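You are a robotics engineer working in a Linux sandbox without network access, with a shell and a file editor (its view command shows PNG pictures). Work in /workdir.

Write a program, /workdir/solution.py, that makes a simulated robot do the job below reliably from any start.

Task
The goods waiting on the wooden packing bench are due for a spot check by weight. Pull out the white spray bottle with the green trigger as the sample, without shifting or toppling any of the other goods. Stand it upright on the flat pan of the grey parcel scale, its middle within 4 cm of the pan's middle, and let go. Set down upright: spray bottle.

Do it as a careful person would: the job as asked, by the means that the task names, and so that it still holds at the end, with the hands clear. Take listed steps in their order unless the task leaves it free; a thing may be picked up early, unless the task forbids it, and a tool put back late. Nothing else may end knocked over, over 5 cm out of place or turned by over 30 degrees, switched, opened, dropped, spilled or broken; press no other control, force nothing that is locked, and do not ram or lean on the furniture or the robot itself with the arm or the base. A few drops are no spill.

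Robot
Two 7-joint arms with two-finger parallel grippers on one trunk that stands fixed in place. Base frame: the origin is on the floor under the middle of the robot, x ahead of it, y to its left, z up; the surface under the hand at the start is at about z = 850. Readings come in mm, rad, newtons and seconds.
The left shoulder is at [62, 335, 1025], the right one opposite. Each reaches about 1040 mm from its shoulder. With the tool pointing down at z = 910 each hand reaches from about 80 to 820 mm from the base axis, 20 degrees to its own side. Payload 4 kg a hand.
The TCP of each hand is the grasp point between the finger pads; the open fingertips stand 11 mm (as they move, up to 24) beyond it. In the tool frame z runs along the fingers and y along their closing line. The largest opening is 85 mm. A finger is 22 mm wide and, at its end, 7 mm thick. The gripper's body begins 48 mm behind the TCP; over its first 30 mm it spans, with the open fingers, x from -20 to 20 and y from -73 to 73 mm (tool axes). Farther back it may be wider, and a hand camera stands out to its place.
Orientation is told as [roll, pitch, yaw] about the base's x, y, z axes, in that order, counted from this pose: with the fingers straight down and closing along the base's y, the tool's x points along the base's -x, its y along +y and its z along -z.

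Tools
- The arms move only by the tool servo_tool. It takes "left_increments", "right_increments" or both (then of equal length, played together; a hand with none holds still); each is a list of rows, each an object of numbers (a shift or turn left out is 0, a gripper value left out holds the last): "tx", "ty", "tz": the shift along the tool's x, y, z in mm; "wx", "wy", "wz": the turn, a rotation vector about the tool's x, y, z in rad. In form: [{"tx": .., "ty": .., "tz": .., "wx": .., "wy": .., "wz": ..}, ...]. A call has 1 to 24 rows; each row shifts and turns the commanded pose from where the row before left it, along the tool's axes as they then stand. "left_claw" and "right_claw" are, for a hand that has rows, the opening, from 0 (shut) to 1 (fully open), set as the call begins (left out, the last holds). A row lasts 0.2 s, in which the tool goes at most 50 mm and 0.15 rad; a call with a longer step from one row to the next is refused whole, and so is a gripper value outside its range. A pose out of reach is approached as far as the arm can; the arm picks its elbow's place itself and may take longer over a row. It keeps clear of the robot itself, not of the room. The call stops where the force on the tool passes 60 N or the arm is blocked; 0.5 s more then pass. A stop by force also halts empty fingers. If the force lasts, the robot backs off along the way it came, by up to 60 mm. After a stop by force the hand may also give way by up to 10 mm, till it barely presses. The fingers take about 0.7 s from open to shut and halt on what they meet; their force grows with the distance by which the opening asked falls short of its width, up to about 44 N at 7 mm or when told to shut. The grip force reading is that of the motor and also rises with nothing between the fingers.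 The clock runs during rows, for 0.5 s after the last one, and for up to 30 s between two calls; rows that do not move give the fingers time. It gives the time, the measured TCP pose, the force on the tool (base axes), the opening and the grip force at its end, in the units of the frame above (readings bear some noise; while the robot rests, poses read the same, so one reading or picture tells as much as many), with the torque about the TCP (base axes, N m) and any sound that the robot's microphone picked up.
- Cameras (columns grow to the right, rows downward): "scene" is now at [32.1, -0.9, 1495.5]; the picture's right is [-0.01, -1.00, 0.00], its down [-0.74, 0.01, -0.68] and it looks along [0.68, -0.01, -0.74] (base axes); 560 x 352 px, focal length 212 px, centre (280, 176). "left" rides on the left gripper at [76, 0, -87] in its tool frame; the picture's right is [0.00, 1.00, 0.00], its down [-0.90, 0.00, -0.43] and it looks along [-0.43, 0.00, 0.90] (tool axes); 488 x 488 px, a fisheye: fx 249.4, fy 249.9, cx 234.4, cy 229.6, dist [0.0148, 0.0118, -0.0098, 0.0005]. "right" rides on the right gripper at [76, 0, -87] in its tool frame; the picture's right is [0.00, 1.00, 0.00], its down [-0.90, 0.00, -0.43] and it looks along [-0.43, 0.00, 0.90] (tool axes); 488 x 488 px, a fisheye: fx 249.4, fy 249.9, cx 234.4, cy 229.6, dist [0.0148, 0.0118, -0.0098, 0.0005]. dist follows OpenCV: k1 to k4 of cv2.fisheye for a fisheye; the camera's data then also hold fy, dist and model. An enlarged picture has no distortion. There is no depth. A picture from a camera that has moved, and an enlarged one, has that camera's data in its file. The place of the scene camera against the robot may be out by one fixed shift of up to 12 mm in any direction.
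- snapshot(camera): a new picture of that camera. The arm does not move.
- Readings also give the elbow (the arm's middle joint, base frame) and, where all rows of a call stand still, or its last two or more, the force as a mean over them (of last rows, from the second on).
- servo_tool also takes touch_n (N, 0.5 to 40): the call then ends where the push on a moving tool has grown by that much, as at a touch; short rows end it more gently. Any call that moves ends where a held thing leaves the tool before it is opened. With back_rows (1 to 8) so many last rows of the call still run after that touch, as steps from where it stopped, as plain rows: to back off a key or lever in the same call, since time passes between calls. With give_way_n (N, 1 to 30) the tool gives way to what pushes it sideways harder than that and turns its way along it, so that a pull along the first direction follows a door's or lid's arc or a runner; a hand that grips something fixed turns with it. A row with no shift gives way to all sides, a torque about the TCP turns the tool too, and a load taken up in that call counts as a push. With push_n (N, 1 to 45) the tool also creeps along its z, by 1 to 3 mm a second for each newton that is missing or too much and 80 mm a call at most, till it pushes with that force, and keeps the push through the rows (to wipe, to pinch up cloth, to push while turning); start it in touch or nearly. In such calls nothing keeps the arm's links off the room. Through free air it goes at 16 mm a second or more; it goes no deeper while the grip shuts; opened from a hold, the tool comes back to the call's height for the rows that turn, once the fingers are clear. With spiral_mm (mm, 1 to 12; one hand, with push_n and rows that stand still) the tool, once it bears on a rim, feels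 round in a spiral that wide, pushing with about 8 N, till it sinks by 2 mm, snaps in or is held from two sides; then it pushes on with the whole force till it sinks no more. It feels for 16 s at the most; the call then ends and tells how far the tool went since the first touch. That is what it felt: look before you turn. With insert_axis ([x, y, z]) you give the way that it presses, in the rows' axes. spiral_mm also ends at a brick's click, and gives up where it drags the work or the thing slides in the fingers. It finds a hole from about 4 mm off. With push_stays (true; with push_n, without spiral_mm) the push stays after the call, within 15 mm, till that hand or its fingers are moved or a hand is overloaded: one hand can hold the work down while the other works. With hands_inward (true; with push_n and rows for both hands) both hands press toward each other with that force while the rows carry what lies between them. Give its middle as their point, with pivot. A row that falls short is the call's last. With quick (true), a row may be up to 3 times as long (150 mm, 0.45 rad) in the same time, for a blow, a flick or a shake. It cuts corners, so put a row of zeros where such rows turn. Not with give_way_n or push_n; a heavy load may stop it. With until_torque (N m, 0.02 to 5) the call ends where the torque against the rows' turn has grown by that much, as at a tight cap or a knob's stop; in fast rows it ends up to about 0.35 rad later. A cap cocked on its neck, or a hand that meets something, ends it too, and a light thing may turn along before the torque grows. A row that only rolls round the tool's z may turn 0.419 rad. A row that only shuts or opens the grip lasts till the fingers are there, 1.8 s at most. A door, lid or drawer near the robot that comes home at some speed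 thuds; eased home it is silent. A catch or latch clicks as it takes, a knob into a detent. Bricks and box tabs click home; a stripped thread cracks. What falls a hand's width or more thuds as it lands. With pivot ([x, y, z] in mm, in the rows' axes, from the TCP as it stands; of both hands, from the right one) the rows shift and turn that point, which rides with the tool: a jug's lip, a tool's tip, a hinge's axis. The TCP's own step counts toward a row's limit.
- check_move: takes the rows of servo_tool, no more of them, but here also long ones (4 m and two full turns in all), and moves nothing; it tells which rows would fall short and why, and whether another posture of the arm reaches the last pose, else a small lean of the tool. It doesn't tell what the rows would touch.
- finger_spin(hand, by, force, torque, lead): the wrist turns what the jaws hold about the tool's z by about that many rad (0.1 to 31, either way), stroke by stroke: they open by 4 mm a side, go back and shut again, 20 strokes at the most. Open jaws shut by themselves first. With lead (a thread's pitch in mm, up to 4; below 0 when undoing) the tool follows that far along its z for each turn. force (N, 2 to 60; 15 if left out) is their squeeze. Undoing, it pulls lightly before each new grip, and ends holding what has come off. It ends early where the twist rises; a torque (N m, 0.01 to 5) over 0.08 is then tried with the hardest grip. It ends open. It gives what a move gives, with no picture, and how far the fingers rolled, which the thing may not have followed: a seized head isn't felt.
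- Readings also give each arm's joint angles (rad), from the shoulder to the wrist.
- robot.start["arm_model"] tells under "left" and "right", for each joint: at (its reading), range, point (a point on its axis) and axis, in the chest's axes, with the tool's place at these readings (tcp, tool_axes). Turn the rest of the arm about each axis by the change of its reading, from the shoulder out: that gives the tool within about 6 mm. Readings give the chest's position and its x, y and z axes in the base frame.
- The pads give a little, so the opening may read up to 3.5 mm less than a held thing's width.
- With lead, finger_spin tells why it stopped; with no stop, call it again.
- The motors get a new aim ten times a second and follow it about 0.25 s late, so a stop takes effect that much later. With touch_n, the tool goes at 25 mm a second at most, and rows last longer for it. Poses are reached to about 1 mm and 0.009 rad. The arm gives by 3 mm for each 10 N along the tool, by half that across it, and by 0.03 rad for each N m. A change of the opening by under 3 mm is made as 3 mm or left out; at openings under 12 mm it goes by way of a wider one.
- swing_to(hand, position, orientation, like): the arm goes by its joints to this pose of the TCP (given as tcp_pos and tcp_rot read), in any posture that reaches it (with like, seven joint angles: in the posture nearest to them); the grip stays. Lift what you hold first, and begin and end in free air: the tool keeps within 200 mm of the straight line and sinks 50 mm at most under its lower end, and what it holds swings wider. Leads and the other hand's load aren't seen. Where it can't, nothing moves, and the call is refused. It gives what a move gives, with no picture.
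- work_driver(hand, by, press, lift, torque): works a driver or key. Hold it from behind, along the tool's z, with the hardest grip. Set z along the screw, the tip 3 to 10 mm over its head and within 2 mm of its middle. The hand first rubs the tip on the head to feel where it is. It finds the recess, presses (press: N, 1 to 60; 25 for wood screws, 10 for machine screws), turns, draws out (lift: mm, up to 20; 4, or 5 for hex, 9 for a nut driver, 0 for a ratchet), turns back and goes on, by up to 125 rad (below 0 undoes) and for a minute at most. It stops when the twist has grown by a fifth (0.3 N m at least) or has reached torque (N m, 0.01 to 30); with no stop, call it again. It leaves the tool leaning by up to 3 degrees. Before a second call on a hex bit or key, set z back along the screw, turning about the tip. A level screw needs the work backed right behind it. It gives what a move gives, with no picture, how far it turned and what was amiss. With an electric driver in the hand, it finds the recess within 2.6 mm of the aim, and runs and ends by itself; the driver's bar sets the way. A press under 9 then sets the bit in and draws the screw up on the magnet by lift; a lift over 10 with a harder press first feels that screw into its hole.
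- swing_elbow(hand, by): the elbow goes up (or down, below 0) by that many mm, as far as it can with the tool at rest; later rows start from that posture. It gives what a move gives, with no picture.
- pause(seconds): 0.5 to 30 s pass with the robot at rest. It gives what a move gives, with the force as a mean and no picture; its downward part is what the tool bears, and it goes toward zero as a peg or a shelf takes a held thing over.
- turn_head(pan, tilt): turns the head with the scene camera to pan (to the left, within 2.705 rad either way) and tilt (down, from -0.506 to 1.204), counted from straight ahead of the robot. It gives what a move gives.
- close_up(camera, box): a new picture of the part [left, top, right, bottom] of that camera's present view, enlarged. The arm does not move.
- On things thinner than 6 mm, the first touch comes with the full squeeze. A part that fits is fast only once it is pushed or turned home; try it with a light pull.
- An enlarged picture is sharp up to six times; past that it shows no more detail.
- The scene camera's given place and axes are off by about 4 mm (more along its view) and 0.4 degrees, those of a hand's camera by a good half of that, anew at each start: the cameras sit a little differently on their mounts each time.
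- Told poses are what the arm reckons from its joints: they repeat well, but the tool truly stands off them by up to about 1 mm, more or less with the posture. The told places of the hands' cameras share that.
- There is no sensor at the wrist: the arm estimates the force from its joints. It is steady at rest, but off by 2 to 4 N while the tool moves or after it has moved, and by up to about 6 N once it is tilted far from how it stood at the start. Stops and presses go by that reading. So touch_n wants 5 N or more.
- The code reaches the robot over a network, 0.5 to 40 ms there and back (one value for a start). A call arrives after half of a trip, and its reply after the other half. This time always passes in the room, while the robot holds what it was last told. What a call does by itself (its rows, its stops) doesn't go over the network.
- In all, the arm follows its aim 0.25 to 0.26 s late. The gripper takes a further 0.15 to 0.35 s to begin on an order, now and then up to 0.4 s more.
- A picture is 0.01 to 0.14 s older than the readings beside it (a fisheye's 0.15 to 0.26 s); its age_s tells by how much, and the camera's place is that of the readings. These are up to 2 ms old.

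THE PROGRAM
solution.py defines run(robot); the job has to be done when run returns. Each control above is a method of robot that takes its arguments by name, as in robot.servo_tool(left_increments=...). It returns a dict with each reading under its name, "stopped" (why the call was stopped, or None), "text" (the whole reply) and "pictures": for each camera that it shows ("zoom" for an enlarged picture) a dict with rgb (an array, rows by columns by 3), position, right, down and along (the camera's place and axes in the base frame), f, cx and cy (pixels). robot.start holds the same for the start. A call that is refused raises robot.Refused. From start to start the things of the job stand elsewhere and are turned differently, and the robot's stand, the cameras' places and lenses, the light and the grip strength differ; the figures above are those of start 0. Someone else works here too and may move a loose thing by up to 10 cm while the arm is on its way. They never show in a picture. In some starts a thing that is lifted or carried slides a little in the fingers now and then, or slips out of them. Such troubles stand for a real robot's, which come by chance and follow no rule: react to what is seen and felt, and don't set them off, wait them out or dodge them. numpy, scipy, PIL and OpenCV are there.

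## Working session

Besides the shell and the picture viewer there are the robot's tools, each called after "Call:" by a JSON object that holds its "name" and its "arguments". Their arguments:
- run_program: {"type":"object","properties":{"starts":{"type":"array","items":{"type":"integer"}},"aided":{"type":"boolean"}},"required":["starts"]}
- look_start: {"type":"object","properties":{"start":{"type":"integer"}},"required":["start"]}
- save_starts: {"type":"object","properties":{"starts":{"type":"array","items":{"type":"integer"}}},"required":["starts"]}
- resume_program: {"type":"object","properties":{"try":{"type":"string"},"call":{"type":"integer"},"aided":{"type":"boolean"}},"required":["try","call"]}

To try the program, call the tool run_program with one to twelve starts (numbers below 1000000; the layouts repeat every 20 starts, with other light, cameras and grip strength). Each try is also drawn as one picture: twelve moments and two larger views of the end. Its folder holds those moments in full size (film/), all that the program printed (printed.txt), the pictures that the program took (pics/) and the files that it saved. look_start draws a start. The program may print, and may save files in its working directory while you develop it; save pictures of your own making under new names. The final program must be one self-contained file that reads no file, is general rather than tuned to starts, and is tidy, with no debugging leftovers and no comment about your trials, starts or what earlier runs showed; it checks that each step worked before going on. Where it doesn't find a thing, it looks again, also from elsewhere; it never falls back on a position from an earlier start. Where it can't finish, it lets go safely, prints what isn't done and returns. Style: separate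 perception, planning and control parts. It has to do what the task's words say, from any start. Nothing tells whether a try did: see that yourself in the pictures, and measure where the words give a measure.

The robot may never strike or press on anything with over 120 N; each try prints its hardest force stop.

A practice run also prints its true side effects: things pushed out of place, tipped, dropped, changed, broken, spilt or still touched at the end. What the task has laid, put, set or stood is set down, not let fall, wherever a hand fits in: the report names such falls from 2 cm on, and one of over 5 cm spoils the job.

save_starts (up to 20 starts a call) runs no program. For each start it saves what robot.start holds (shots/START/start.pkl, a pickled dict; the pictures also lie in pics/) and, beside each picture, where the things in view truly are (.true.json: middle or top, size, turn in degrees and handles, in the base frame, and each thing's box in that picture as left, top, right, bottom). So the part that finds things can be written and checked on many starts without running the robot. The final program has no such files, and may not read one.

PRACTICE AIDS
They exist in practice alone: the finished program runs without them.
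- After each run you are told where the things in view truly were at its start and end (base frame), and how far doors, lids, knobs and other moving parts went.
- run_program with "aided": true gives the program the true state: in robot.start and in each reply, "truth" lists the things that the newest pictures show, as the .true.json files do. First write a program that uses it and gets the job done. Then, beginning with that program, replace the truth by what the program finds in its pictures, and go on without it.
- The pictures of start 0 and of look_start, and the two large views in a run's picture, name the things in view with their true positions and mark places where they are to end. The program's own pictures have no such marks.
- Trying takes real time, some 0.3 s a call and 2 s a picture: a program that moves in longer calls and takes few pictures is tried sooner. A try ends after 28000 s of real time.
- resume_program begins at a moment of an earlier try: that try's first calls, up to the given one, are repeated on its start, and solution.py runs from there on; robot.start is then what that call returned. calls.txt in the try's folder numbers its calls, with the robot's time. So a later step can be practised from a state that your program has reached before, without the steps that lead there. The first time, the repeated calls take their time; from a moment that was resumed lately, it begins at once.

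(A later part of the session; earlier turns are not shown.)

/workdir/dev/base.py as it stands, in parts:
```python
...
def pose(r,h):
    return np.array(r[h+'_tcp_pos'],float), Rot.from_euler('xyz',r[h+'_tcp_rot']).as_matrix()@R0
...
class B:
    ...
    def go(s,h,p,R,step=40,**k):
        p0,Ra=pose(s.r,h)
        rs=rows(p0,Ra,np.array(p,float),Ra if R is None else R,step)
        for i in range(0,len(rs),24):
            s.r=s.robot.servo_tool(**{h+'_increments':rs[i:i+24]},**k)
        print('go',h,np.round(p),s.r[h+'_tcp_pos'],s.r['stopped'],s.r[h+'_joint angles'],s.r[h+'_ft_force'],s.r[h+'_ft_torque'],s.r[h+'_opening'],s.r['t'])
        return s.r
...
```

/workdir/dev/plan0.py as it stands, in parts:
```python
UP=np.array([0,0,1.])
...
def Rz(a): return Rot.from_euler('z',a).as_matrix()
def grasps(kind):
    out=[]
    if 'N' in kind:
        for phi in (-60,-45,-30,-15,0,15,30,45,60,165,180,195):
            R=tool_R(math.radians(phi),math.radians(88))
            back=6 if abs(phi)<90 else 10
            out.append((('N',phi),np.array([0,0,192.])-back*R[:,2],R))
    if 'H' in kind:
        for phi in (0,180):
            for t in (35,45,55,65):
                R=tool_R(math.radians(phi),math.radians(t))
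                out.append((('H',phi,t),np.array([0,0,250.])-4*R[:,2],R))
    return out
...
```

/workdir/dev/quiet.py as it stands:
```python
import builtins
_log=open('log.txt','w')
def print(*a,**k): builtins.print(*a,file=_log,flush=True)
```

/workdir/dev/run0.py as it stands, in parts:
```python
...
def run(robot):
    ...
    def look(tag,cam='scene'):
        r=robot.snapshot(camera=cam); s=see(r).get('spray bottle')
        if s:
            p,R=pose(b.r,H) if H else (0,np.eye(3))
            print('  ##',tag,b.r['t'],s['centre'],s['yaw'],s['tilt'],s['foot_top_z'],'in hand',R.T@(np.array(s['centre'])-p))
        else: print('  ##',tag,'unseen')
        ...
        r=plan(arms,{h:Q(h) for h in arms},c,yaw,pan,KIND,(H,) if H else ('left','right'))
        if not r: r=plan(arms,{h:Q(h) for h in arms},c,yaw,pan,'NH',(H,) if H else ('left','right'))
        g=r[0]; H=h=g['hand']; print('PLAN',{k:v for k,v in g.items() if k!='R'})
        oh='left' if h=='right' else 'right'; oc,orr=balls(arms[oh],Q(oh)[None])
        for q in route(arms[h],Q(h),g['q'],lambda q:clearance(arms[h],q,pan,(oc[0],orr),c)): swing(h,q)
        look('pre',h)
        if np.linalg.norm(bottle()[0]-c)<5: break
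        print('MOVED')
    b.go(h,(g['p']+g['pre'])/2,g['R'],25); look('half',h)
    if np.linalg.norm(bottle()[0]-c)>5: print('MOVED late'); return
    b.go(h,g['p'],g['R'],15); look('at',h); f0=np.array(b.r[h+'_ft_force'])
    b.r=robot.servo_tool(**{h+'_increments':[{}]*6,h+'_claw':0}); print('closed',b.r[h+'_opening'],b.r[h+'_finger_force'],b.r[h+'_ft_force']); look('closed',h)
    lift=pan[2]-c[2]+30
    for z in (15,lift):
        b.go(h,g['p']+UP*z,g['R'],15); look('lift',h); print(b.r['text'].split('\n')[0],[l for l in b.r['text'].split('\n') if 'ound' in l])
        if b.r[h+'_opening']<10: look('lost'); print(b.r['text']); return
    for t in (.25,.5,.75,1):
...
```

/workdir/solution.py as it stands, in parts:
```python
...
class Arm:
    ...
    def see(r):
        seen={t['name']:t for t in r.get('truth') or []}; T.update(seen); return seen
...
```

Call:
{"name": "run_program", "arguments": {"starts": [14,16,27,12], "aided": true}}

```text
start 14: the program ran to its end; ended at 36 s after 22 calls; force stops 0; side effects: spray tipped; picture: runs/008_start14/film.png
truly, at the start (base frame, mm): spray bottle middle [425.0, 66.0, 985.0], turned 172.0 degrees; parcel scale pan top [675.0, -200.0, 955.0], turned -90.0 degrees; spray bottle trigger middle [462.0, 61.0, 1075.0], turned to -0.0 degrees (shut 0.0, open 20.0); parcel scale tare button middle [456.0, -260.0, 914.0], slid to -0.0 (shut 0.0, open 2.0); glue stick middle [340.0, -10.0, 898.0], turned -90.0 degrees; label roll middle [340.0, 280.0, 902.0], turned -90.0 degrees; packing tape roll middle [340.0, -130.0, 874.0], turned -90.0 degrees; print key middle [622.0, 175.0, 951.0], slid to -0.0 (shut 0.0, open 2.0); pick-up card middle [380.0, -470.0, 850.0], turned -86.0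 degrees; rubber stamp middle [540.0, -450.0, 889.0], turned -82.0 degrees; printer power key middle [622.0, 285.0, 951.0], slid to -0.0 (shut 0.0, open 2.0); parcel scale middle [655.0, -200.0, 1060.0], turned -90.0 degrees
truly, at the end (base frame, mm): spray bottle middle [464.0, 242.0, 883.0], turned 176.0 degrees; parcel scale pan top [675.0, -200.0, 955.0], turned -90.0 degrees; glue stick middle [340.0, -10.0, 898.0], turned -90.0 degrees; print key middle [622.0, 175.0, 951.0], slid to -0.0 (shut 0.0, open 2.0); label roll middle [340.0, 280.0, 902.0], turned -90.0 degrees; unlabelled parcel middle [369.0, 437.0, 885.0], turned -89.0 degrees; printer power key middle [622.0, 285.0, 951.0], slid to -0.0 (shut 0.0, open 2.0); packing tape roll middle [340.0, -130.0, 874.0], turned -90.0 degrees; printer lid middle [721.0, 230.0, 958.0], turned to -0.0 degrees (shut 0.0, open 100.0); sponge middle [520.0, 550.0, 866.0]; label printer middle [656.0, 230.0, 900.0], turned -90.0 degrees; spray bottle trigger middle [506.0, 330.0, 873.0], turned to -0.0 degrees (shut 0.0, open 20.0); parcel scale tare button middle [456.0, -260.0, 914.0], slid to -0.0 (shut 0.0, open 2.0)
truly, parts that move: spray bottle trigger turns from 0 (shut) to 20 (open) degrees: -0 at the start, -0 to -0 on the way, -0 at the end; parcel scale tare button slides from 0 (shut) to 2 (open) mm: -0 at the start, -0 to -0 on the way, -0 at the end; print key slides from 0 (shut) to 2 (open) mm: -0 at the start, -0 to -0 on the way, -0 at the end; printer power key slides from 0 (shut) to 2 (open) mm: -0 at the start, -0 to -0 on the way, -0 at the end; printer lid turns from 0 (shut) to 100 (open) degrees: -0 at the start, -0 to -0 on the way, -0 at the end

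start 16: the program ran to its end; ended at 23 s after 19 calls; force stops 0; side effects: spray is still touched; picture: runs/008_start16/film.png
truly, at the start (base frame, mm): spray bottle middle [363.0, 244.0, 985.0], turned 49.0 degrees; parcel scale pan top [675.0, -100.0, 955.0], turned -90.0 degrees; spray bottle trigger middle [340.0, 216.0, 1075.0], turned to -0.0 degrees (shut 0.0, open 20.0); parcel scale tare button middle [456.0, -160.0, 914.0], slid to -0.0 (shut 0.0, open 2.0); glue stick middle [340.0, 90.0, 898.0], turned -90.0 degrees; packing tape roll middle [340.0, -30.0, 874.0], turned -90.0 degrees; label roll middle [340.0, 380.0, 902.0], turned -90.0 degrees; print key middle [622.0, 275.0, 951.0], slid to -0.0 (shut 0.0, open 2.0); parcel scale middle [655.0, -100.0, 1060.0], turned -90.0 degrees; printer power key middle [622.0, 385.0, 951.0], slid to -0.0 (shut 0.0, open 2.0)
truly, at the end (base frame, mm): spray bottle middle [365.0, 232.0, 1088.0], turned 53.0 degrees; parcel scale pan top [675.0, -100.0, 955.0], turned -90.0 degrees; spray bottle trigger middle [332.0, 180.0, 1164.0], turned to -0.0 degrees (shut 0.0, open 20.0); label roll middle [340.0, 380.0, 902.0], turned -90.0 degrees; glue stick middle [340.0, 90.0, 898.0], turned -90.0 degrees; print key middle [622.0, 275.0, 951.0], slid to -0.0 (shut 0.0, open 2.0); unlabelled parcel middle [370.0, 532.0, 885.0], turned -90.0 degrees; packing tape roll middle [340.0, -30.0, 874.0], turned -90.0 degrees; label printer middle [656.0, 330.0, 900.0], turned -90.0 degrees; printer lid middle [721.0, 330.0, 958.0], turned to -0.0 degrees (shut 0.0, open 100.0); marker pen middle [480.0, -520.0, 859.0], turned -10.0 degrees
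truly, parts that move: spray bottle trigger turns from 0 (shut) to 20 (open) degrees: -0 at the start, -0 to -0 on the way, -0 at the end; parcel scale tare button slides from 0 (shut) to 2 (open) mm: -0 at the start, -0 to -0 on the way, -0 at the end; print key slides from 0 (shut) to 2 (open) mm: -0 at the start, -0 to -0 on the way, -0 at the end; printer power key slides from 0 (shut) to 2 (open) mm: -0 at the start, -0 to -0 on the way, -0 at the end; printer lid turns from 0 (shut) to 100 (open) degrees: -0 at the start, -0 to -0 on the way, -0 at the end

start 27: the program ran to its end; ended at 20 s after 17 calls; force stops 0; side effects: spray is still touched; picture: runs/008_start27/film.png
truly, at the start (base frame, mm): spray bottle middle [320.0, 201.0, 985.0], turned -98.0 degrees; parcel scale pan top [675.0, -150.0, 955.0], turned -90.0 degrees; spray bottle trigger middle [325.0, 238.0, 1075.0], turned to -0.0 degrees (shut 0.0, open 20.0); parcel scale tare button middle [456.0, -210.0, 914.0], slid to -0.0 (shut 0.0, open 2.0); packing tape roll middle [340.0, -80.0, 874.0], turned -90.0 degrees; glue stick middle [340.0, 40.0, 898.0], turned -90.0 degrees; label roll middle [340.0, 330.0, 902.0], turned -90.0 degrees; print key middle [622.0, 225.0, 951.0], slid to -0.0 (shut 0.0, open 2.0); printer power key middle [622.0, 335.0, 951.0], slid to -0.0 (shut 0.0, open 2.0); parcel scale middle [655.0, -150.0, 1060.0], turned -90.0 degrees; unlabelled parcel middle [370.0, 482.0, 885.0], turned -90.0 degrees
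truly, at the end (base frame, mm): spray bottle middle [299.0, 207.0, 1034.0], turned -96.0 degrees; parcel scale pan top [675.0, -150.0, 955.0], turned -90.0 degrees; spray bottle trigger middle [306.0, 267.0, 1110.0], turned to -0.0 degrees (shut 0.0, open 20.0); label roll middle [340.0, 330.0, 902.0], turned -90.0 degrees; glue stick middle [340.0, 40.0, 898.0], turned -90.0 degrees; print key middle [622.0, 225.0, 951.0], slid to -0.0 (shut 0.0, open 2.0); packing tape roll middle [340.0, -80.0, 874.0], turned -90.0 degrees; printer power key middle [622.0, 335.0, 951.0], slid to -0.0 (shut 0.0, open 2.0); unlabelled parcel middle [370.0, 482.0, 885.0], turned -90.0 degrees; label printer middle [656.0, 280.0, 900.0], turned -90.0 degrees; printer lid middle [721.0, 280.0, 958.0], turned to -0.0 degrees (shut 0.0, open 100.0); sponge middle [520.0, 600.0, 866.0]
truly, parts that move: spray bottle trigger turns from 0 (shut) to 20 (open) degrees: -0 at the start, -0 to -0 on the way, -0 at the end; parcel scale tare button slides from 0 (shut) to 2 (open) mm: -0 at the start, -0 to -0 on the way, -0 at the end; print key slides from 0 (shut) to 2 (open) mm: -0 at the start, -0 to -0 on the way, -0 at the end; printer power key slides from 0 (shut) to 2 (open) mm: -0 at the start, -0 to -0 on the way, -0 at the end; printer lid turns from 0 (shut) to 100 (open) degrees: -0 at the start, -0 to -0 on the way, -0 at the end

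start 12: the program ran to its end; ended at 35 s after 31 calls; force stops 0; side effects: spray is still touched; picture: runs/008_start12/film.png
truly, at the start (base frame, mm): spray bottle middle [308.0, 233.0, 985.0], turned -4.0 degrees; parcel scale pan top [675.0, -100.0, 955.0], turned -90.0 degrees; spray bottle trigger middle [271.0, 235.0, 1075.0], turned to -0.0 degrees (shut 0.0, open 20.0); glue stick middle [340.0, 90.0, 898.0], turned -90.0 degrees; parcel scale tare button middle [456.0, -160.0, 914.0], slid to -0.0 (shut 0.0, open 2.0); label roll middle [340.0, 380.0, 902.0], turned -90.0 degrees; packing tape roll middle [340.0, -30.0, 874.0], turned -90.0 degrees; print key middle [622.0, 275.0, 951.0], slid to -0.0 (shut 0.0, open 2.0); printer power key middle [622.0, 385.0, 951.0], slid to -0.0 (shut 0.0, open 2.0); parcel scale middle [655.0, -100.0, 1060.0], turned -90.0 degrees; pick-up card middle [380.0, -370.0, 850.0], turned -86.0 degrees; rubber stamp middle [540.0, -350.0, 889.0], turned -82.0 degrees
truly, at the end (base frame, mm): spray bottle middle [673.0, -197.0, 1090.0], turned -75.0 degrees; parcel scale pan top [675.0, -100.0, 955.0], turned -90.0 degrees; spray bottle trigger middle [664.0, -162.0, 1180.0], turned to -0.0 degrees (shut 0.0, open 20.0); parcel scale middle [655.0, -100.0, 1060.0], turned -90.0 degrees; parcel scale tare button middle [456.0, -160.0, 914.0], slid to -0.0 (shut 0.0, open 2.0); rubber stamp middle [540.0, -350.0, 889.0], turned -82.0 degrees; ink pad middle [704.0, -370.0, 857.0], turned -90.0 degrees; ink pad lid middle [777.0, -370.0, 865.0], turned to 170.0 degrees (shut 0.0, open 170.0); unlabelled parcel middle [370.0, 532.0, 885.0], turned -90.0 degrees; label roll middle [340.0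, 380.0, 902.0], turned -90.0 degrees; pick-up card middle [380.0, -370.0, 850.0], turned -86.0 degrees; pen pot middle [800.0, -520.0, 899.0], turned -90.0 degrees; packing tape roll middle [340.0, -30.0, 874.0], turned -90.0 degrees
truly, parts that move: spray bottle trigger turns from 0 (shut) to 20 (open) degrees: -0 at the start, -0 to -0 on the way, -0 at the end; parcel scale tare button slides from 0 (shut) to 2 (open) mm: -0 at the start, -0 to -0 on the way, -0 at the end; print key slides from 0 (shut) to 2 (open) mm: -0 at the start, -0 to -0 on the way, -0 at the end; printer power key slides from 0 (shut) to 2 (open) mm: -0 at the start, -0 to -0 on the way, -0 at the end; ink pad lid turns from 0 (shut) to 170 (open) degrees: 170 at the start, 170 to 170 on the way, 170 at the end; printer lid turns from 0 (shut) to 100 (open) degrees: -0 at the start, -0 to -0 on the way, -0 at the end
```

```bash
cd /workdir; for d in runs/008_*; do echo == $d; grep PLAN $d/log.txt | cut -c40-100;  grep -A30 -E "^closed" $d/log.txt | grep -vE "^(left|right|chest|head|t:)" | sed -E 's/\[-?[0-9.]+(, -?[0-9.]+){6}\]//' | cut -c1-230; done
```

```text
== runs/008_start12
77568), 'hand': 'right', 'name': ('N', -45), 'q': array([ 0.0
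closed 30.1 31.8 [1.1, -2.7, -0.5]
  ## closed 18.5 [308.0, 233.0, 985.0] -4.0 0 [850.0, 1120.0] in hand [-57.23  -2.15  10.68]
go right [ 315.  228. 1057.] [316.2, 228.6, 1057.6] None  [2.5, -3.1, -8.1] [-0.3, 0.21, -0.16] 30.1 20.0
  ## lift 20.0 [308.0, 234.0, 1000.0] -4.0 1 [864.0, 1135.0] in hand [-57.25  -2.5   11.42]
go right [ 315.  228. 1177.] [315.1, 227.8, 1176.7] None  [1.6, -1.7, -8.8] [-0.04, 0.21, -0.05] 30.1 22.2
  ## lift 22.2 [307.0, 234.0, 1119.0] -3.0 1 [984.0, 1255.0] in hand [-57.39  -2.24  11.59]
go right [ 405.  144. 1177.] [405.1, 143.8, 1178.1] None  [2.0, -2.7, -9.5] [0.05, 0.31, -0.06] 30.1 23.9
  ## carry 23.9 [399.0, 151.0, 1120.0] -19.0 0 [985.0, 1255.0] in hand [-57.68  -2.4   11.5 ]
go right [ 494.   60. 1177.] [494.3, 59.9, 1176.1] None  [3.4, -2.6, -8.3] [-0.21, 0.23, 0.26] 30.1 25.5
  ## carry 25.5 [490.0, 69.0, 1119.0] -34.0 1 [983.0, 1254.0] in hand [-56.79  -2.38  11.45]
go right [ 584.  -23. 1177.] [583.3, -23.3, 1178.0] None  [2.5, -1.7, -9.7] [0.15, 0.14, 0.19] 29.7 27.0
  ## carry 27.0 [582.0, -14.0, 1115.0] -49.0 2 [978.0, 1252.0] in hand [-62.6   -1.82  11.62]
go right [ 673. -106. 1177.] [671.9, -105.9, 1177.1] None  [1.5, -1.7, -9.8] [0.15, 0.15, 0.16] 29.7 28.6
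  ## carry 28.6 [673.0, -96.0, 1115.0] -65.0 2 [978.0, 1251.0] in hand [-61.79  -2.11  11.54]
go right [ 673. -106. 1132.] [673.4, -106.2, 1153.0] stopped in row 7 (right hand): the force on the tool changed by as much as was asked; the commanded pose now lies on the row's line, as far along as the tool got  [4.1, -1.2, -7
  ## down 30.6 [675.0, -96.0, 1091.0] -64.0 1 [954.0, 1227.0] in hand [-61.72  -1.77  11.76]
go right [ 637. -210. 1156.] [636.9, -209.9, 1157.4] None  [3.1, -5.6, -2.2] [0.24, 0.04, 0.32] 85.0 35.0
  ## end 35.0 [674.0, -197.0, 1090.0] -75.0 0 [955.0, 1225.0] in hand [-66.61  30.63  26.65]
  ## end 35.0 [674.0, -197.0, 1090.0] -75.0 0 [955.0, 1225.0] in hand [-66.61  30.63  26.65]
== runs/008_start14
9368), 'hand': 'right', 'name': ('H', 0, 35), 'q': array([ 1.
closed 23.9 31.8 [-0.1, 0.5, -0.8]
  ## closed 32.6 [426.0, 66.0, 985.0] 172.0 0 [850.0, 1120.0] in hand [-62.92  -0.23  99.65]
go right [ 419.   67. 1118.] [418.5, 66.2, 1117.5] None  [0.7, 1.1, -8.7] [-0.1, -0.01, -0.32] 23.9 33.5
  ## lift 33.5 [424.0, 66.0, 1000.0] 172.0 0 [865.0, 1135.0] in hand [-62.73  -0.19  99.51]
go right [ 419.   67. 1238.] [418.8, 66.7, 1220.8] stopped in row 8 (right hand): the held thing left the tool; the commanded pose is now the measured one  [0.4, 1.4, 0.5] [-0.2, 0.19, -0.25] 0.0 35.5
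  ## lift 35.5 [462.0, 241.0, 891.0] 177.0 88 [836.0, 945.0] in hand [-173.   -177.92  281.83]
  ## lost 35.5 [463.0, 242.0, 887.0] 176.0 89 [838.0, 937.0] in hand [-174.59 -179.03  285.6 ]
stopped in row 8 (right hand): the held thing left the tool; the commanded pose is now the measured one
== runs/008_start16
08938), 'hand': 'left', 'name': ('N', 30), 'q': array([-1.3 ,
closed 29.9 22.9 [0.9, 0.1, 0.0]
  ## closed 19.7 [364.0, 244.0, 985.0] 49.0 0 [850.0, 1120.0] in hand [-56.79   1.11  10.51]
go left [ 366.  253. 1057.] [366.7, 253.0, 1057.4] None  [1.6, -0.4, -7.7] [0.16, 0.02, -0.31] 29.2 20.6
  ## lift 20.6 [365.0, 246.0, 995.0] 50.0 2 [858.0, 1132.0] in hand [-62.11   0.46   9.36]
go left [ 366.  253. 1177.] [366.8, 252.7, 1175.3] stopped in row 8 (left hand): the held thing left the tool; the commanded pose is now the measured one  [2.6, 0.3, -6.6] [0.49, 0.17, -0.19] 0.0 23.2
  ## lift 23.2 [365.0, 232.0, 1088.0] 53.0 17 [942.0, 1235.0] in hand [-86.31  -2.2   24.46]
  ## lost 23.2 [365.0, 232.0, 1088.0] 53.0 18 [942.0, 1235.0] in hand [-86.31  -2.2   24.46]
stopped in row 8 (left hand): the held thing left the tool; the commanded pose is now the measured one
== runs/008_start27
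44593), 'hand': 'right', 'name': ('N', 45), 'q': array([ 0.05
closed 30.0 35.8 [1.8, -0.8, 0.4]
  ## closed 17.4 [320.0, 201.0, 985.0] -98.0 0 [850.0, 1120.0] in hand [-56.72   2.46  10.11]
go right [ 323.  193. 1057.] [323.4, 192.3, 1055.8] None  [0.7, 0.1, -10.1] [0.13, 0.07, 0.17] 30.0 18.4
  ## lift 18.4 [320.0, 200.0, 999.0] -97.0 1 [863.0, 1134.0] in hand [-56.41   1.82  10.54]
go right [ 323.  193. 1177.] [323.4, 192.2, 1119.9] stopped in row 5 (right hand): the held thing left the tool; the commanded pose is now the measured one  [-1.0, -1.9, -9.4] [-0.11, -0.01, 0.0] 0.0 20.3
  ## lift 20.3 [299.0, 207.0, 1034.0] -96.0 16 [889.0, 1179.0] in hand [-84.59 -10.67  30.41]
  ## lost 20.3 [299.0, 207.0, 1034.0] -96.0 16 [889.0, 1179.0] in hand [-84.59 -10.67  30.41]
stopped in row 5 (right hand): the held thing left the tool; the commanded pose is now the measured one
```

```bash
cd /workdir; python3 - <<'EOF'
s=open('dev/run0.py').read()
i=s.index("    b.go(h,(g['p']+g['pre'])/2")
open('dev/run_head.py','w').write(s[:i])
EOF
cat > dev/probe.py <<'EOF'
    z=g['R'][:,2]
    def claw(v,n=5):
        b.r=robot.servo_tool(**{h+'_increments':[{}]*n,h+'_claw':v/85}); return b.r[h+'_opening'],b.r[h+'_finger_force'],b.r[h+'_ft_force']
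    import io
    def quiet(*a,**k):
        global print
        old=print; print=lambda *a,**k:None
        b.go(*a,**k); print=old
    quiet(h,g['p'],g['R'],15); claw(50)
    for hh in (180,184,188,190,192,194,196,198,200,204):
        quiet(h,g['p']+UP*(hh-192),g['R'],15)
        print(hh,b.r[h+'_tcp_pos'][2]-850,claw(0)); claw(45)
    quiet(h,g['p'],g['R'],15)
    for v in (34,30,27,24): print('ask',v,claw(v)); claw(45)
    print('cage',claw(31))
    for hh in (194,196,198,200,203,206,212,220):
        quiet(h,g['p']+UP*(hh-192),g['R'],15); print(hh,b.r[h+'_tcp_pos'][2]-850,b.r[h+'_opening'],b.r[h+'_ft_force']); look('c',h)
    quiet(h,g['p'],g['R'],4); claw(60); look('rel',h)
    for dz in (8,14,20,26):
        quiet(h,g['p']+z*dz,g['R'],8); print('deep',dz,b.r[h+'_ft_force'],claw(0)); look('deep',h); claw(60); look('open',h)
EOF
(cat dev/quiet.py dev/base.py dev/kin.py; sed 's/for phi in (-60,.*/for phi in (0,):/' dev/plan0.py; cat dev/run_head.py dev/probe.py; echo "KIND='N'") > solution.py
```

```text
(no output)
```

Call:
{"name": "run_program", "arguments": {"starts": [0], "aided": true}}

```text
start 0: the program ran to its end; ended at 112 s after 88 calls; force stops 0; side effects: none; picture: runs/009_start0/film.png
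truly, at the start (base frame, mm): spray bottle middle [302.0, 164.0, 985.0], turned 92.0 degrees; parcel scale pan top [675.0, -150.0, 955.0], turned -90.0 degrees; spray bottle trigger middle [303.0, 128.0, 1075.0], turned to -0.0 degrees (shut 0.0, open 20.0); parcel scale tare button middle [456.0, -210.0, 914.0], slid to -0.0 (shut 0.0, open 2.0); glue stick middle [340.0, 40.0, 898.0], turned -90.0 degrees; packing tape roll middle [340.0, -80.0, 874.0], turned -90.0 degrees; label roll middle [340.0, 330.0, 902.0], turned -90.0 degrees; print key middle [622.0, 225.0, 951.0], slid to -0.0 (shut 0.0, open 2.0); printer power key middle [622.0, 335.0, 951.0], slid to -0.0 (shut 0.0, open 2.0); parcel scale middle [655.0, -150.0, 1060.0], turned -90.0 degrees; pick-up card middle [380.0, -420.0, 850.0], turned -86.0 degrees; rubber stamp middle [540.0, -400.0, 889.0], turned -82.0 degrees
truly, at the end (base frame, mm): spray bottle middle [301.0, 171.0, 985.0], turned 92.0 degrees; parcel scale pan top [675.0, -150.0, 955.0], turned -90.0 degrees; spray bottle trigger middle [303.0, 134.0, 1075.0], turned to -0.0 degrees (shut 0.0, open 20.0); glue stick middle [340.0, 40.0, 898.0], turned -90.0 degrees; label roll middle [340.0, 330.0, 902.0], turned -90.0 degrees; packing tape roll middle [340.0, -80.0, 874.0], turned -90.0 degrees; unlabelled parcel middle [370.0, 482.0, 885.0], turned -90.0 degrees; parcel scale tare button middle [456.0, -210.0, 914.0], slid to -0.0 (shut 0.0, open 2.0); label printer middle [656.0, 280.0, 900.0], turned -90.0 degrees; marker pen middle [480.0, -570.0, 859.0], turned -10.0 degrees; pick-up card middle [380.0, -420.0, 850.0], turned -86.0 degrees; printer lid middle [721.0, 280.0, 958.0], turned to -0.0 degrees (shut 0.0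, open 100.0); rubber stamp middle [540.0, -400.0, 889.0], turned -82.0 degrees
truly, parts that move: spray bottle trigger turns from 0 (shut) to 20 (open) degrees: -0 at the start, -0 to 0.1 on the way, -0 at the end; parcel scale tare button slides from 0 (shut) to 2 (open) mm: -0 at the start, -0 to -0 on the way, -0 at the end; print key slides from 0 (shut) to 2 (open) mm: -0 at the start, -0 to -0 on the way, -0 at the end; printer power key slides from 0 (shut) to 2 (open) mm: -0 at the start, -0 to -0 on the way, -0 at the end; printer lid turns from 0 (shut) to 100 (open) degrees: -0 at the start, -0 to -0 on the way, -0 at the end
```

```bash
cd /workdir; grep -A70 "## pre" runs/009*/log.txt | cut -c1-150
```

```text
  ## pre 13.4 [302.0, 164.0, 985.0] 92.0 0 [850.0, 1120.0] in hand [-57.61   0.3  121.3 ]
180 180.29999999999995 (33.2, 43.1, [0.3, 0.5, 3.3])
184 183.9000000000001 (32.0, 43.6, [0.1, 0.1, 2.8])
188 188.20000000000005 (30.8, 44.2, [-0.5, 0.9, 1.9])
190 190.5 (30.4, 44.1, [0.3, 0.0, 1.6])
192 192.4000000000001 (30.0, 43.6, [0.2, -1.0, 2.0])
194 194.70000000000005 (30.0, 43.0, [0.7, 0.7, 3.0])
196 196.0999999999999 (29.6, 43.5, [1.5, 1.7, 3.5])
198 198.0999999999999 (32.5, 43.8, [0.1, 1.8, 4.1])
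200 200.5999999999999 (32.5, 43.6, [0.3, 0.1, 4.2])
204 203.70000000000005 (32.5, 43.8, [0.3, 0.2, 2.5])
ask 34 (34.0, 0.1, [-0.8, 0.7, 3.3])
ask 30 (30.0, 0.7, [-0.3, 0.9, 3.3])
ask 27 (30.0, 16.9, [-0.5, 0.7, 3.3])
ask 24 (30.0, 30.0, [-0.7, 0.7, 3.4])
cage (31.2, 0.1, [-0.9, 0.8, 3.4])
194 193.70000000000005 31.2 [0.1, 0.2, 4.0]
  ## c 83.2 [302.0, 164.0, 985.0] 92.0 0 [850.0, 1120.0] in hand [-58.35  -0.05  11.52]
196 196.4000000000001 31.2 [0.5, -0.1, 3.2]
  ## c 83.9 [302.0, 164.0, 985.0] 92.0 0 [850.0, 1120.0] in hand [-60.92   0.12  12.38]
198 197.20000000000005 31.2 [0.8, -0.1, -2.3]
  ## c 84.6 [302.0, 164.0, 985.0] 92.0 0 [850.0, 1120.0] in hand [-61.81   0.08  11.86]
200 199.9000000000001 31.2 [0.4, -1.0, -4.6]
  ## c 85.3 [302.0, 166.0, 987.0] 92.0 2 [851.0, 1124.0] in hand [-62.62   0.13   9.28]
203 203.70000000000005 31.2 [0.2, -0.7, -5.3]
  ## c 86.1 [302.0, 167.0, 991.0] 92.0 2 [855.0, 1128.0] in hand [-62.41   0.3    9.57]
206 205.79999999999995 31.2 [-0.1, -0.3, -5.2]
  ## c 86.8 [301.0, 166.0, 994.0] 92.0 2 [857.0, 1130.0] in hand [-61.51   0.18   9.34]
212 212.5 31.2 [0.0, 0.3, -4.7]
  ## c 87.5 [302.0, 166.0, 1000.0] 92.0 2 [864.0, 1136.0] in hand [-62.2    0.49   9.65]
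220 220.0 31.2 [0.8, 0.1, -4.8]
  ## c 88.2 [301.0, 166.0, 1008.0] 92.0 2 [871.0, 1144.0] in hand [-61.71   0.19   9.55]
  ## rel 92.0 [301.0, 170.0, 985.0] 93.0 0 [850.0, 1120.0] in hand [-58.36   0.99   5.21]
deep 8 [0.0, 0.1, 3.1] (30.0, 43.6, [-0.3, 0.5, 2.8])
  ## deep 95.2 [301.0, 170.0, 985.0] 93.0 0 [850.0, 1120.0] in hand [-56.82   0.26  -2.98]
  ## open 97.3 [301.0, 170.0, 985.0] 93.0 0 [850.0, 1120.0] in hand [-56.82   0.26  -2.92]
deep 14 [-0.4, 0.4, 3.2] (33.2, 37.4, [0.2, -1.3, 4.2])
  ## deep 100.3 [302.0, 171.0, 985.0] 92.0 0 [850.0, 1120.0] in hand [-57.45  -0.08  -9.52]
  ## open 102.5 [302.0, 170.0, 985.0] 92.0 0 [850.0, 1120.0] in hand [-57.37   0.87  -7.85]
deep 20 [-0.2, 0.4, 2.9] (30.0, 38.2, [0.6, -0.6, 5.1])
  ## deep 105.5 [301.0, 171.0, 985.0] 92.0 0 [850.0, 1120.0] in hand [-56.49  -0.32 -16.07]
  ## open 107.4 [301.0, 171.0, 985.0] 92.0 0 [850.0, 1120.0] in hand [-56.46  -0.08 -15.38]
deep 26 [-1.3, 0.8, 2.1] (28.8, 37.8, [-1.7, 1.0, 2.3])
  ## deep 110.2 [302.0, 171.0, 985.0] 92.0 0 [850.0, 1120.0] in hand [-57.78   0.72 -21.55]
  ## open 112.3 [301.0, 171.0, 985.0] 92.0 0 [850.0, 1120.0] in hand [-56.67   1.51 -21.41]
```

```bash
cd /workdir; python3 -c "
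import cv2,glob,numpy as np
f=sorted(glob.glob('runs/009_start0/pics/*_left.png'))
ims=[cv2.resize(cv2.imread(x)[100:488,60:420],None,fx=1.3,fy=1.3) for x in [f[-8],f[-6],f[-4],f[-2]]]
cv2.imwrite('view/a.png',np.hstack(ims))"
```

```text
(no output)
```

View /workdir/view/a.png

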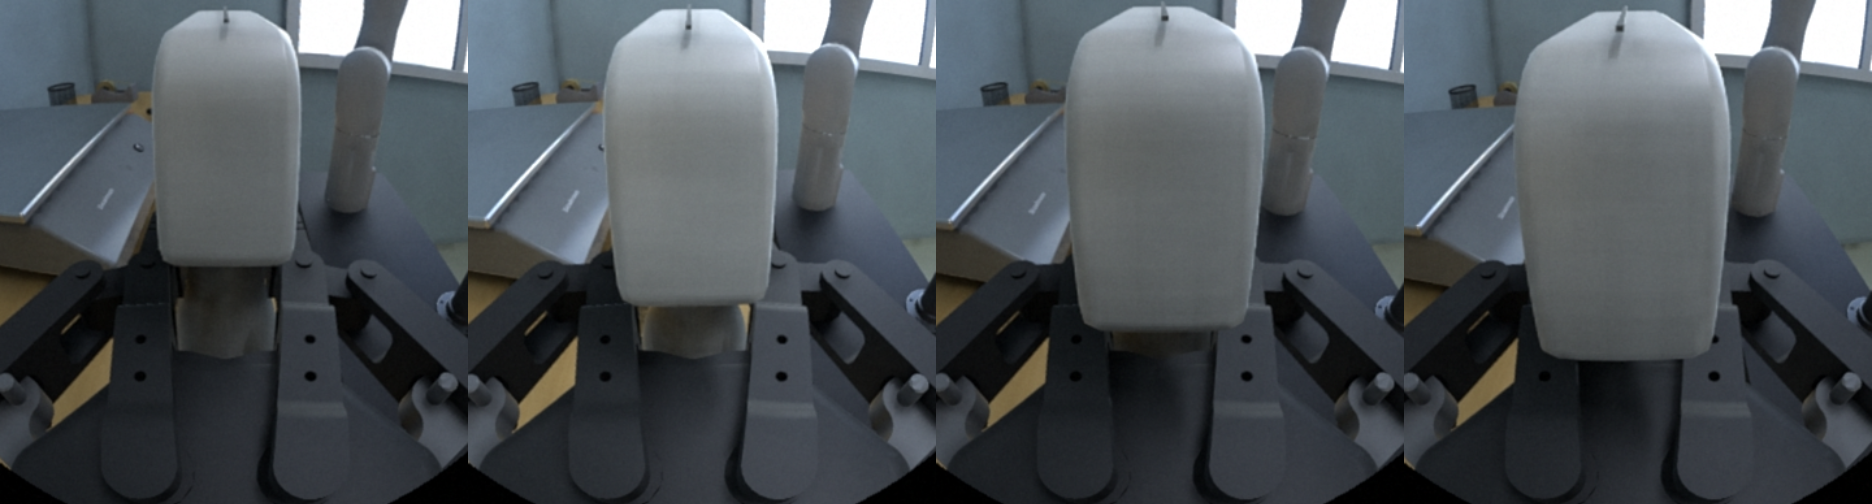

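```bash
cd /workdir; cat > dev/carry.py <<'EOF'
    def claw(v,n=6):
        b.r=robot.servo_tool(**{h+'_increments':[{}]*n,h+'_claw':v/85}); return b.r[h+'_opening'],b.r[h+'_finger_force'],b.r[h+'_ft_force']
    def go(tag,*a,**k):
        global print
        old=print; print=lambda *a,**k:None
        b.go(h,*a,**k); print=old
        s=see(robot.snapshot(camera='scene')).get('spray bottle') or see(robot.snapshot(camera=h)).get('spray bottle')
        p,R=pose(b.r,h)
        print('@',tag,b.r['t'],'z',round(p[2]),'op',b.r[h+'_opening'],'F',b.r[h+'_ft_force'],(b.r['stopped'] or '')[28:55],*([s['yaw'],s['tilt'],s['foot_top_z'][0],np.round(R.T@(np.array(s['centre'])-p))] if s else []))
    go('at',g['p'],g['R'],15)
    print('@ closed',claw(CLAW))
    lift=pan[2]-c[2]+30
    for z in (15,55,95,lift):
        go('lift',g['p']+UP*z,g['R'],15)
        if b.r[h+'_opening']<10: return
    for t in (.25,.5,.75,1):
        Z=Rz(g['turn']*t); p=c+(pan+UP*30-c-UP*lift)*t+UP*lift+Z@(g['p']-c); R=Z@g['R']
        go('carry',p,R,25)
        if b.r[h+'_opening']<10: return
    go('down',p-UP*45,R,5,touch_n=6)
    p,R=pose(b.r,h); go('press',p-UP*2,R)
    claw(85)
    p,R=pose(b.r,h); go('open',p,R); go('end',p-R[:,2]*110,R,20)
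EOF
(cat dev/quiet.py dev/base.py dev/kin.py; sed 's/for phi in (-60,.*/for phi in (-45,-30,-15,0,15,30,45):/; s/back=6 if/back=-14 if/; s/radians(88)/radians(90)/' dev/plan0.py; cat dev/run_head.py dev/carry.py; echo "KIND='N'; CLAW=0") > solution.py
```

```text
(no output)
```

Call:
{"name": "run_program", "arguments": {"starts": [16,27,12,2], "aided": true}}

```text
start 16: the program ran to its end; ended at 41 s after 37 calls; force stops 0; side effects: none; picture: runs/010_start16/film.png
truly, at the start (base frame, mm): spray bottle middle [363.0, 244.0, 985.0], turned 49.0 degrees; parcel scale pan top [675.0, -100.0, 955.0], turned -90.0 degrees; spray bottle trigger middle [340.0, 216.0, 1075.0], turned to -0.0 degrees (shut 0.0, open 20.0); parcel scale tare button middle [456.0, -160.0, 914.0], slid to -0.0 (shut 0.0, open 2.0); glue stick middle [340.0, 90.0, 898.0], turned -90.0 degrees; packing tape roll middle [340.0, -30.0, 874.0], turned -90.0 degrees; label roll middle [340.0, 380.0, 902.0], turned -90.0 degrees; print key middle [622.0, 275.0, 951.0], slid to -0.0 (shut 0.0, open 2.0); parcel scale middle [655.0, -100.0, 1060.0], turned -90.0 degrees; printer power key middle [622.0, 385.0, 951.0], slid to -0.0 (shut 0.0, open 2.0)
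truly, at the end (base frame, mm): spray bottle middle [664.0, -109.0, 1090.0], turned 49.0 degrees; parcel scale pan top [675.0, -100.0, 955.0], turned -90.0 degrees; spray bottle trigger middle [641.0, -137.0, 1181.0], turned to -0.0 degrees (shut 0.0, open 20.0); parcel scale middle [655.0, -100.0, 1060.0], turned -90.0 degrees; print key middle [622.0, 275.0, 951.0], slid to -0.0 (shut 0.0, open 2.0); printer lid middle [721.0, 330.0, 958.0], turned to -0.0 degrees (shut 0.0, open 100.0); label printer middle [656.0, 330.0, 900.0], turned -90.0 degrees; glue stick middle [340.0, 90.0, 898.0], turned -90.0 degrees; packing tape roll middle [340.0, -30.0, 874.0], turned -90.0 degrees; marker pen middle [480.0, -520.0, 859.0], turned -10.0 degrees
truly, parts that move: spray bottle trigger turns from 0 (shut) to 20 (open) degrees: -0 at the start, -0 to -0 on the way, -0 at the end; parcel scale tare button slides from 0 (shut) to 2 (open) mm: -0 at the start, -0 to -0 on the way, -0 at the end; print key slides from 0 (shut) to 2 (open) mm: -0 at the start, -0 to -0 on the way, -0 at the end; printer power key slides from 0 (shut) to 2 (open) mm: -0 at the start, -0 to -0 on the way, -0 at the end; printer lid turns from 0 (shut) to 100 (open) degrees: -0 at the start, -0 to -0 on the way, -0 at the end; ink pad lid turns from 0 (shut) to 170 (open) degrees: 170 at the start, 170 to 170 on the way, 170 at the end
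solution.py:216: UserWarning: Gimbal lock detected. Setting third angle to zero since it is not possible to uniquely determine all angles.
  for q in route(arms[h],Q(h),g['q'],lambda q:clearance(arms[h],q,pan,(oc[0],orr),c)): swing(h,q)

start 27: the program ran to its end; ended at 39 s after 35 calls; force stops 0; side effects: none; picture: runs/010_start27/film.png
truly, at the start (base frame, mm): spray bottle middle [320.0, 201.0, 985.0], turned -98.0 degrees; parcel scale pan top [675.0, -150.0, 955.0], turned -90.0 degrees; spray bottle trigger middle [325.0, 238.0, 1075.0], turned to -0.0 degrees (shut 0.0, open 20.0); parcel scale tare button middle [456.0, -210.0, 914.0], slid to -0.0 (shut 0.0, open 2.0); packing tape roll middle [340.0, -80.0, 874.0], turned -90.0 degrees; glue stick middle [340.0, 40.0, 898.0], turned -90.0 degrees; label roll middle [340.0, 330.0, 902.0], turned -90.0 degrees; print key middle [622.0, 225.0, 951.0], slid to -0.0 (shut 0.0, open 2.0); printer power key middle [622.0, 335.0, 951.0], slid to -0.0 (shut 0.0, open 2.0); parcel scale middle [655.0, -150.0, 1060.0], turned -90.0 degrees; unlabelled parcel middle [370.0, 482.0, 885.0], turned -90.0 degrees
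truly, at the end (base frame, mm): spray bottle middle [694.0, -152.0, 1090.0], turned -165.0 degrees; parcel scale pan top [675.0, -150.0, 955.0], turned -90.0 degrees; spray bottle trigger middle [729.0, -141.0, 1180.0], turned to -0.0 degrees (shut 0.0, open 20.0); parcel scale middle [655.0, -150.0, 1060.0], turned -90.0 degrees; parcel scale tare button middle [456.0, -210.0, 914.0], slid to -0.0 (shut 0.0, open 2.0); rubber stamp middle [540.0, -400.0, 889.0], turned -82.0 degrees; ink pad middle [704.0, -420.0, 857.0], turned -90.0 degrees; ink pad lid middle [777.0, -420.0, 865.0], turned to 170.0 degrees (shut 0.0, open 170.0); unlabelled parcel middle [370.0, 482.0, 885.0], turned -90.0 degrees; label roll middle [340.0, 330.0, 902.0], turned -90.0 degrees; packing tape roll middle [340.0, -80.0, 874.0], turned -90.0 degrees; pick-up card middle [380.0, -420.0, 850.0], turned -86.0 degrees; sponge middle [520.0, 600.0, 866.0]
truly, parts that move: spray bottle trigger turns from 0 (shut) to 20 (open) degrees: -0 at the start, -0 to -0 on the way, -0 at the end; parcel scale tare button slides from 0 (shut) to 2 (open) mm: -0 at the start, -0 to -0 on the way, -0 at the end; print key slides from 0 (shut) to 2 (open) mm: -0 at the start, -0 to -0 on the way, -0 at the end; printer power key slides from 0 (shut) to 2 (open) mm: -0 at the start, -0 to -0 on the way, -0 at the end; printer lid turns from 0 (shut) to 100 (open) degrees: -0 at the start, -0 to -0 on the way, -0 at the end; ink pad lid turns from 0 (shut) to 170 (open) degrees: 170 at the start, 170 to 170 on the way, 170 at the end
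solution.py:216: UserWarning: Gimbal lock detected. Setting third angle to zero since it is not possible to uniquely determine all angles.
  for q in route(arms[h],Q(h),g['q'],lambda q:clearance(arms[h],q,pan,(oc[0],orr),c)): swing(h,q)

start 12: the program ran to its end; ended at 37 s after 34 calls; force stops 0; side effects: none; picture: runs/010_start12/film.png
truly, at the start (base frame, mm): spray bottle middle [308.0, 233.0, 985.0], turned -4.0 degrees; parcel scale pan top [675.0, -100.0, 955.0], turned -90.0 degrees; spray bottle trigger middle [271.0, 235.0, 1075.0], turned to -0.0 degrees (shut 0.0, open 20.0); glue stick middle [340.0, 90.0, 898.0], turned -90.0 degrees; parcel scale tare button middle [456.0, -160.0, 914.0], slid to -0.0 (shut 0.0, open 2.0); label roll middle [340.0, 380.0, 902.0], turned -90.0 degrees; packing tape roll middle [340.0, -30.0, 874.0], turned -90.0 degrees; print key middle [622.0, 275.0, 951.0], slid to -0.0 (shut 0.0, open 2.0); printer power key middle [622.0, 385.0, 951.0], slid to -0.0 (shut 0.0, open 2.0); parcel scale middle [655.0, -100.0, 1060.0], turned -90.0 degrees; pick-up card middle [380.0, -370.0, 850.0], turned -86.0 degrees; rubber stamp middle [540.0, -350.0, 889.0], turned -82.0 degrees
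truly, at the end (base frame, mm): spray bottle middle [677.0, -91.0, 1090.0], turned -82.0 degrees; parcel scale pan top [675.0, -100.0, 955.0], turned -90.0 degrees; spray bottle trigger middle [672.0, -55.0, 1180.0], turned to -0.0 degrees (shut 0.0, open 20.0); parcel scale middle [655.0, -100.0, 1060.0], turned -90.0 degrees; parcel scale tare button middle [456.0, -160.0, 914.0], slid to -0.0 (shut 0.0, open 2.0); rubber stamp middle [540.0, -350.0, 889.0], turned -82.0 degrees; ink pad middle [704.0, -370.0, 857.0], turned -90.0 degrees; ink pad lid middle [777.0, -370.0, 865.0], turned to 170.0 degrees (shut 0.0, open 170.0); unlabelled parcel middle [370.0, 532.0, 885.0], turned -90.0 degrees; label roll middle [340.0, 380.0, 902.0], turned -90.0 degrees; pick-up card middle [380.0, -370.0, 850.0], turned -86.0 degrees; packing tape roll middle [340.0, -30.0, 874.0], turned -90.0 degrees; pen pot middle [800.0, -520.0, 899.0], turned -90.0 degrees
truly, parts that move: spray bottle trigger turns from 0 (shut) to 20 (open) degrees: -0 at the start, -0 to -0 on the way, -0 at the end; parcel scale tare button slides from 0 (shut) to 2 (open) mm: -0 at the start, -0 to -0 on the way, -0 at the end; print key slides from 0 (shut) to 2 (open) mm: -0 at the start, -0 to -0 on the way, -0 at the end; printer power key slides from 0 (shut) to 2 (open) mm: -0 at the start, -0 to -0 on the way, -0 at the end; printer lid turns from 0 (shut) to 100 (open) degrees: -0 at the start, -0 to -0 on the way, -0 at the end; ink pad lid turns from 0 (shut) to 170 (open) degrees: 170 at the start, 170 to 170 on the way, 170 at the end
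solution.py:216: UserWarning: Gimbal lock detected. Setting third angle to zero since it is not possible to uniquely determine all angles.
  for q in route(arms[h],Q(h),g['q'],lambda q:clearance(arms[h],q,pan,(oc[0],orr),c)): swing(h,q)

start 2: the program ran to its end; ended at 40 s after 35 calls; force stops 0; side effects: none; picture: runs/010_start2/film.png
truly, at the start (base frame, mm): spray bottle middle [221.0, 168.0, 985.0], turned 80.0 degrees; parcel scale pan top [625.0, -150.0, 955.0], turned -90.0 degrees; spray bottle trigger middle [214.0, 132.0, 1075.0], turned to -0.0 degrees (shut 0.0, open 20.0); parcel scale tare button middle [406.0, -210.0, 914.0], slid to -0.0 (shut 0.0, open 2.0); glue stick middle [290.0, 40.0, 898.0], turned -90.0 degrees; packing tape roll middle [290.0, -80.0, 874.0], turned -90.0 degrees; print key middle [572.0, 225.0, 951.0], slid to -0.0 (shut 0.0, open 2.0); label roll middle [290.0, 330.0, 902.0], turned -90.0 degrees; parcel scale middle [605.0, -150.0, 1060.0], turned -90.0 degrees; printer power key middle [572.0, 335.0, 951.0], slid to -0.0 (shut 0.0, open 2.0); printer lid middle [671.0, 280.0, 958.0], turned to -0.0 degrees (shut 0.0, open 100.0); label printer middle [606.0, 280.0, 900.0], turned -90.0 degrees; rubber stamp middle [490.0, -400.0, 889.0], turned -82.0 degrees
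truly, at the end (base frame, mm): spray bottle middle [627.0, -157.0, 1090.0], turned 114.0 degrees; parcel scale pan top [625.0, -150.0, 955.0], turned -90.0 degrees; spray bottle trigger middle [641.0, -191.0, 1180.0], turned to -0.0 degrees (shut 0.0, open 20.0); parcel scale middle [605.0, -150.0, 1060.0], turned -90.0 degrees; parcel scale tare button middle [406.0, -210.0, 914.0], slid to -0.0 (shut 0.0, open 2.0); printer lid middle [671.0, 280.0, 958.0], turned to -0.0 degrees (shut 0.0, open 100.0); label printer middle [606.0, 280.0, 900.0], turned -90.0 degrees; label printer cord middle [813.0, 231.0, 897.0]; marker pen middle [430.0, -570.0, 859.0], turned -10.0 degrees; glue stick middle [290.0, 40.0, 898.0], turned -90.0 degrees; rubber stamp middle [490.0, -400.0, 889.0], turned -82.0 degrees; packing tape roll middle [290.0, -80.0, 874.0], turned -90.0 degrees; pick-up card middle [330.0, -420.0, 850.0], turned -86.0 degrees
truly, parts that move: spray bottle trigger turns from 0 (shut) to 20 (open) degrees: -0 at the start, -0 to -0 on the way, -0 at the end; parcel scale tare button slides from 0 (shut) to 2 (open) mm: -0 at the start, -0 to -0 on the way, -0 at the end; print key slides from 0 (shut) to 2 (open) mm: -0 at the start, -0 to -0 on the way, -0 at the end; printer power key slides from 0 (shut) to 2 (open) mm: -0 at the start, -0 to -0 on the way, -0 at the end; printer lid turns from 0 (shut) to 100 (open) degrees: -0 at the start, -0 to -0 on the way, -0 at the end; ink pad lid turns from 0 (shut) to 170 (open) degrees: 170 at the start, 170 to 170 on the way, 170 at the end
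solution.py:216: UserWarning: Gimbal lock detected. Setting third angle to zero since it is not possible to uniquely determine all angles.
  for q in route(arms[h],Q(h),g['q'],lambda q:clearance(arms[h],q,pan,(oc[0],orr),c)): swing(h,q)
```

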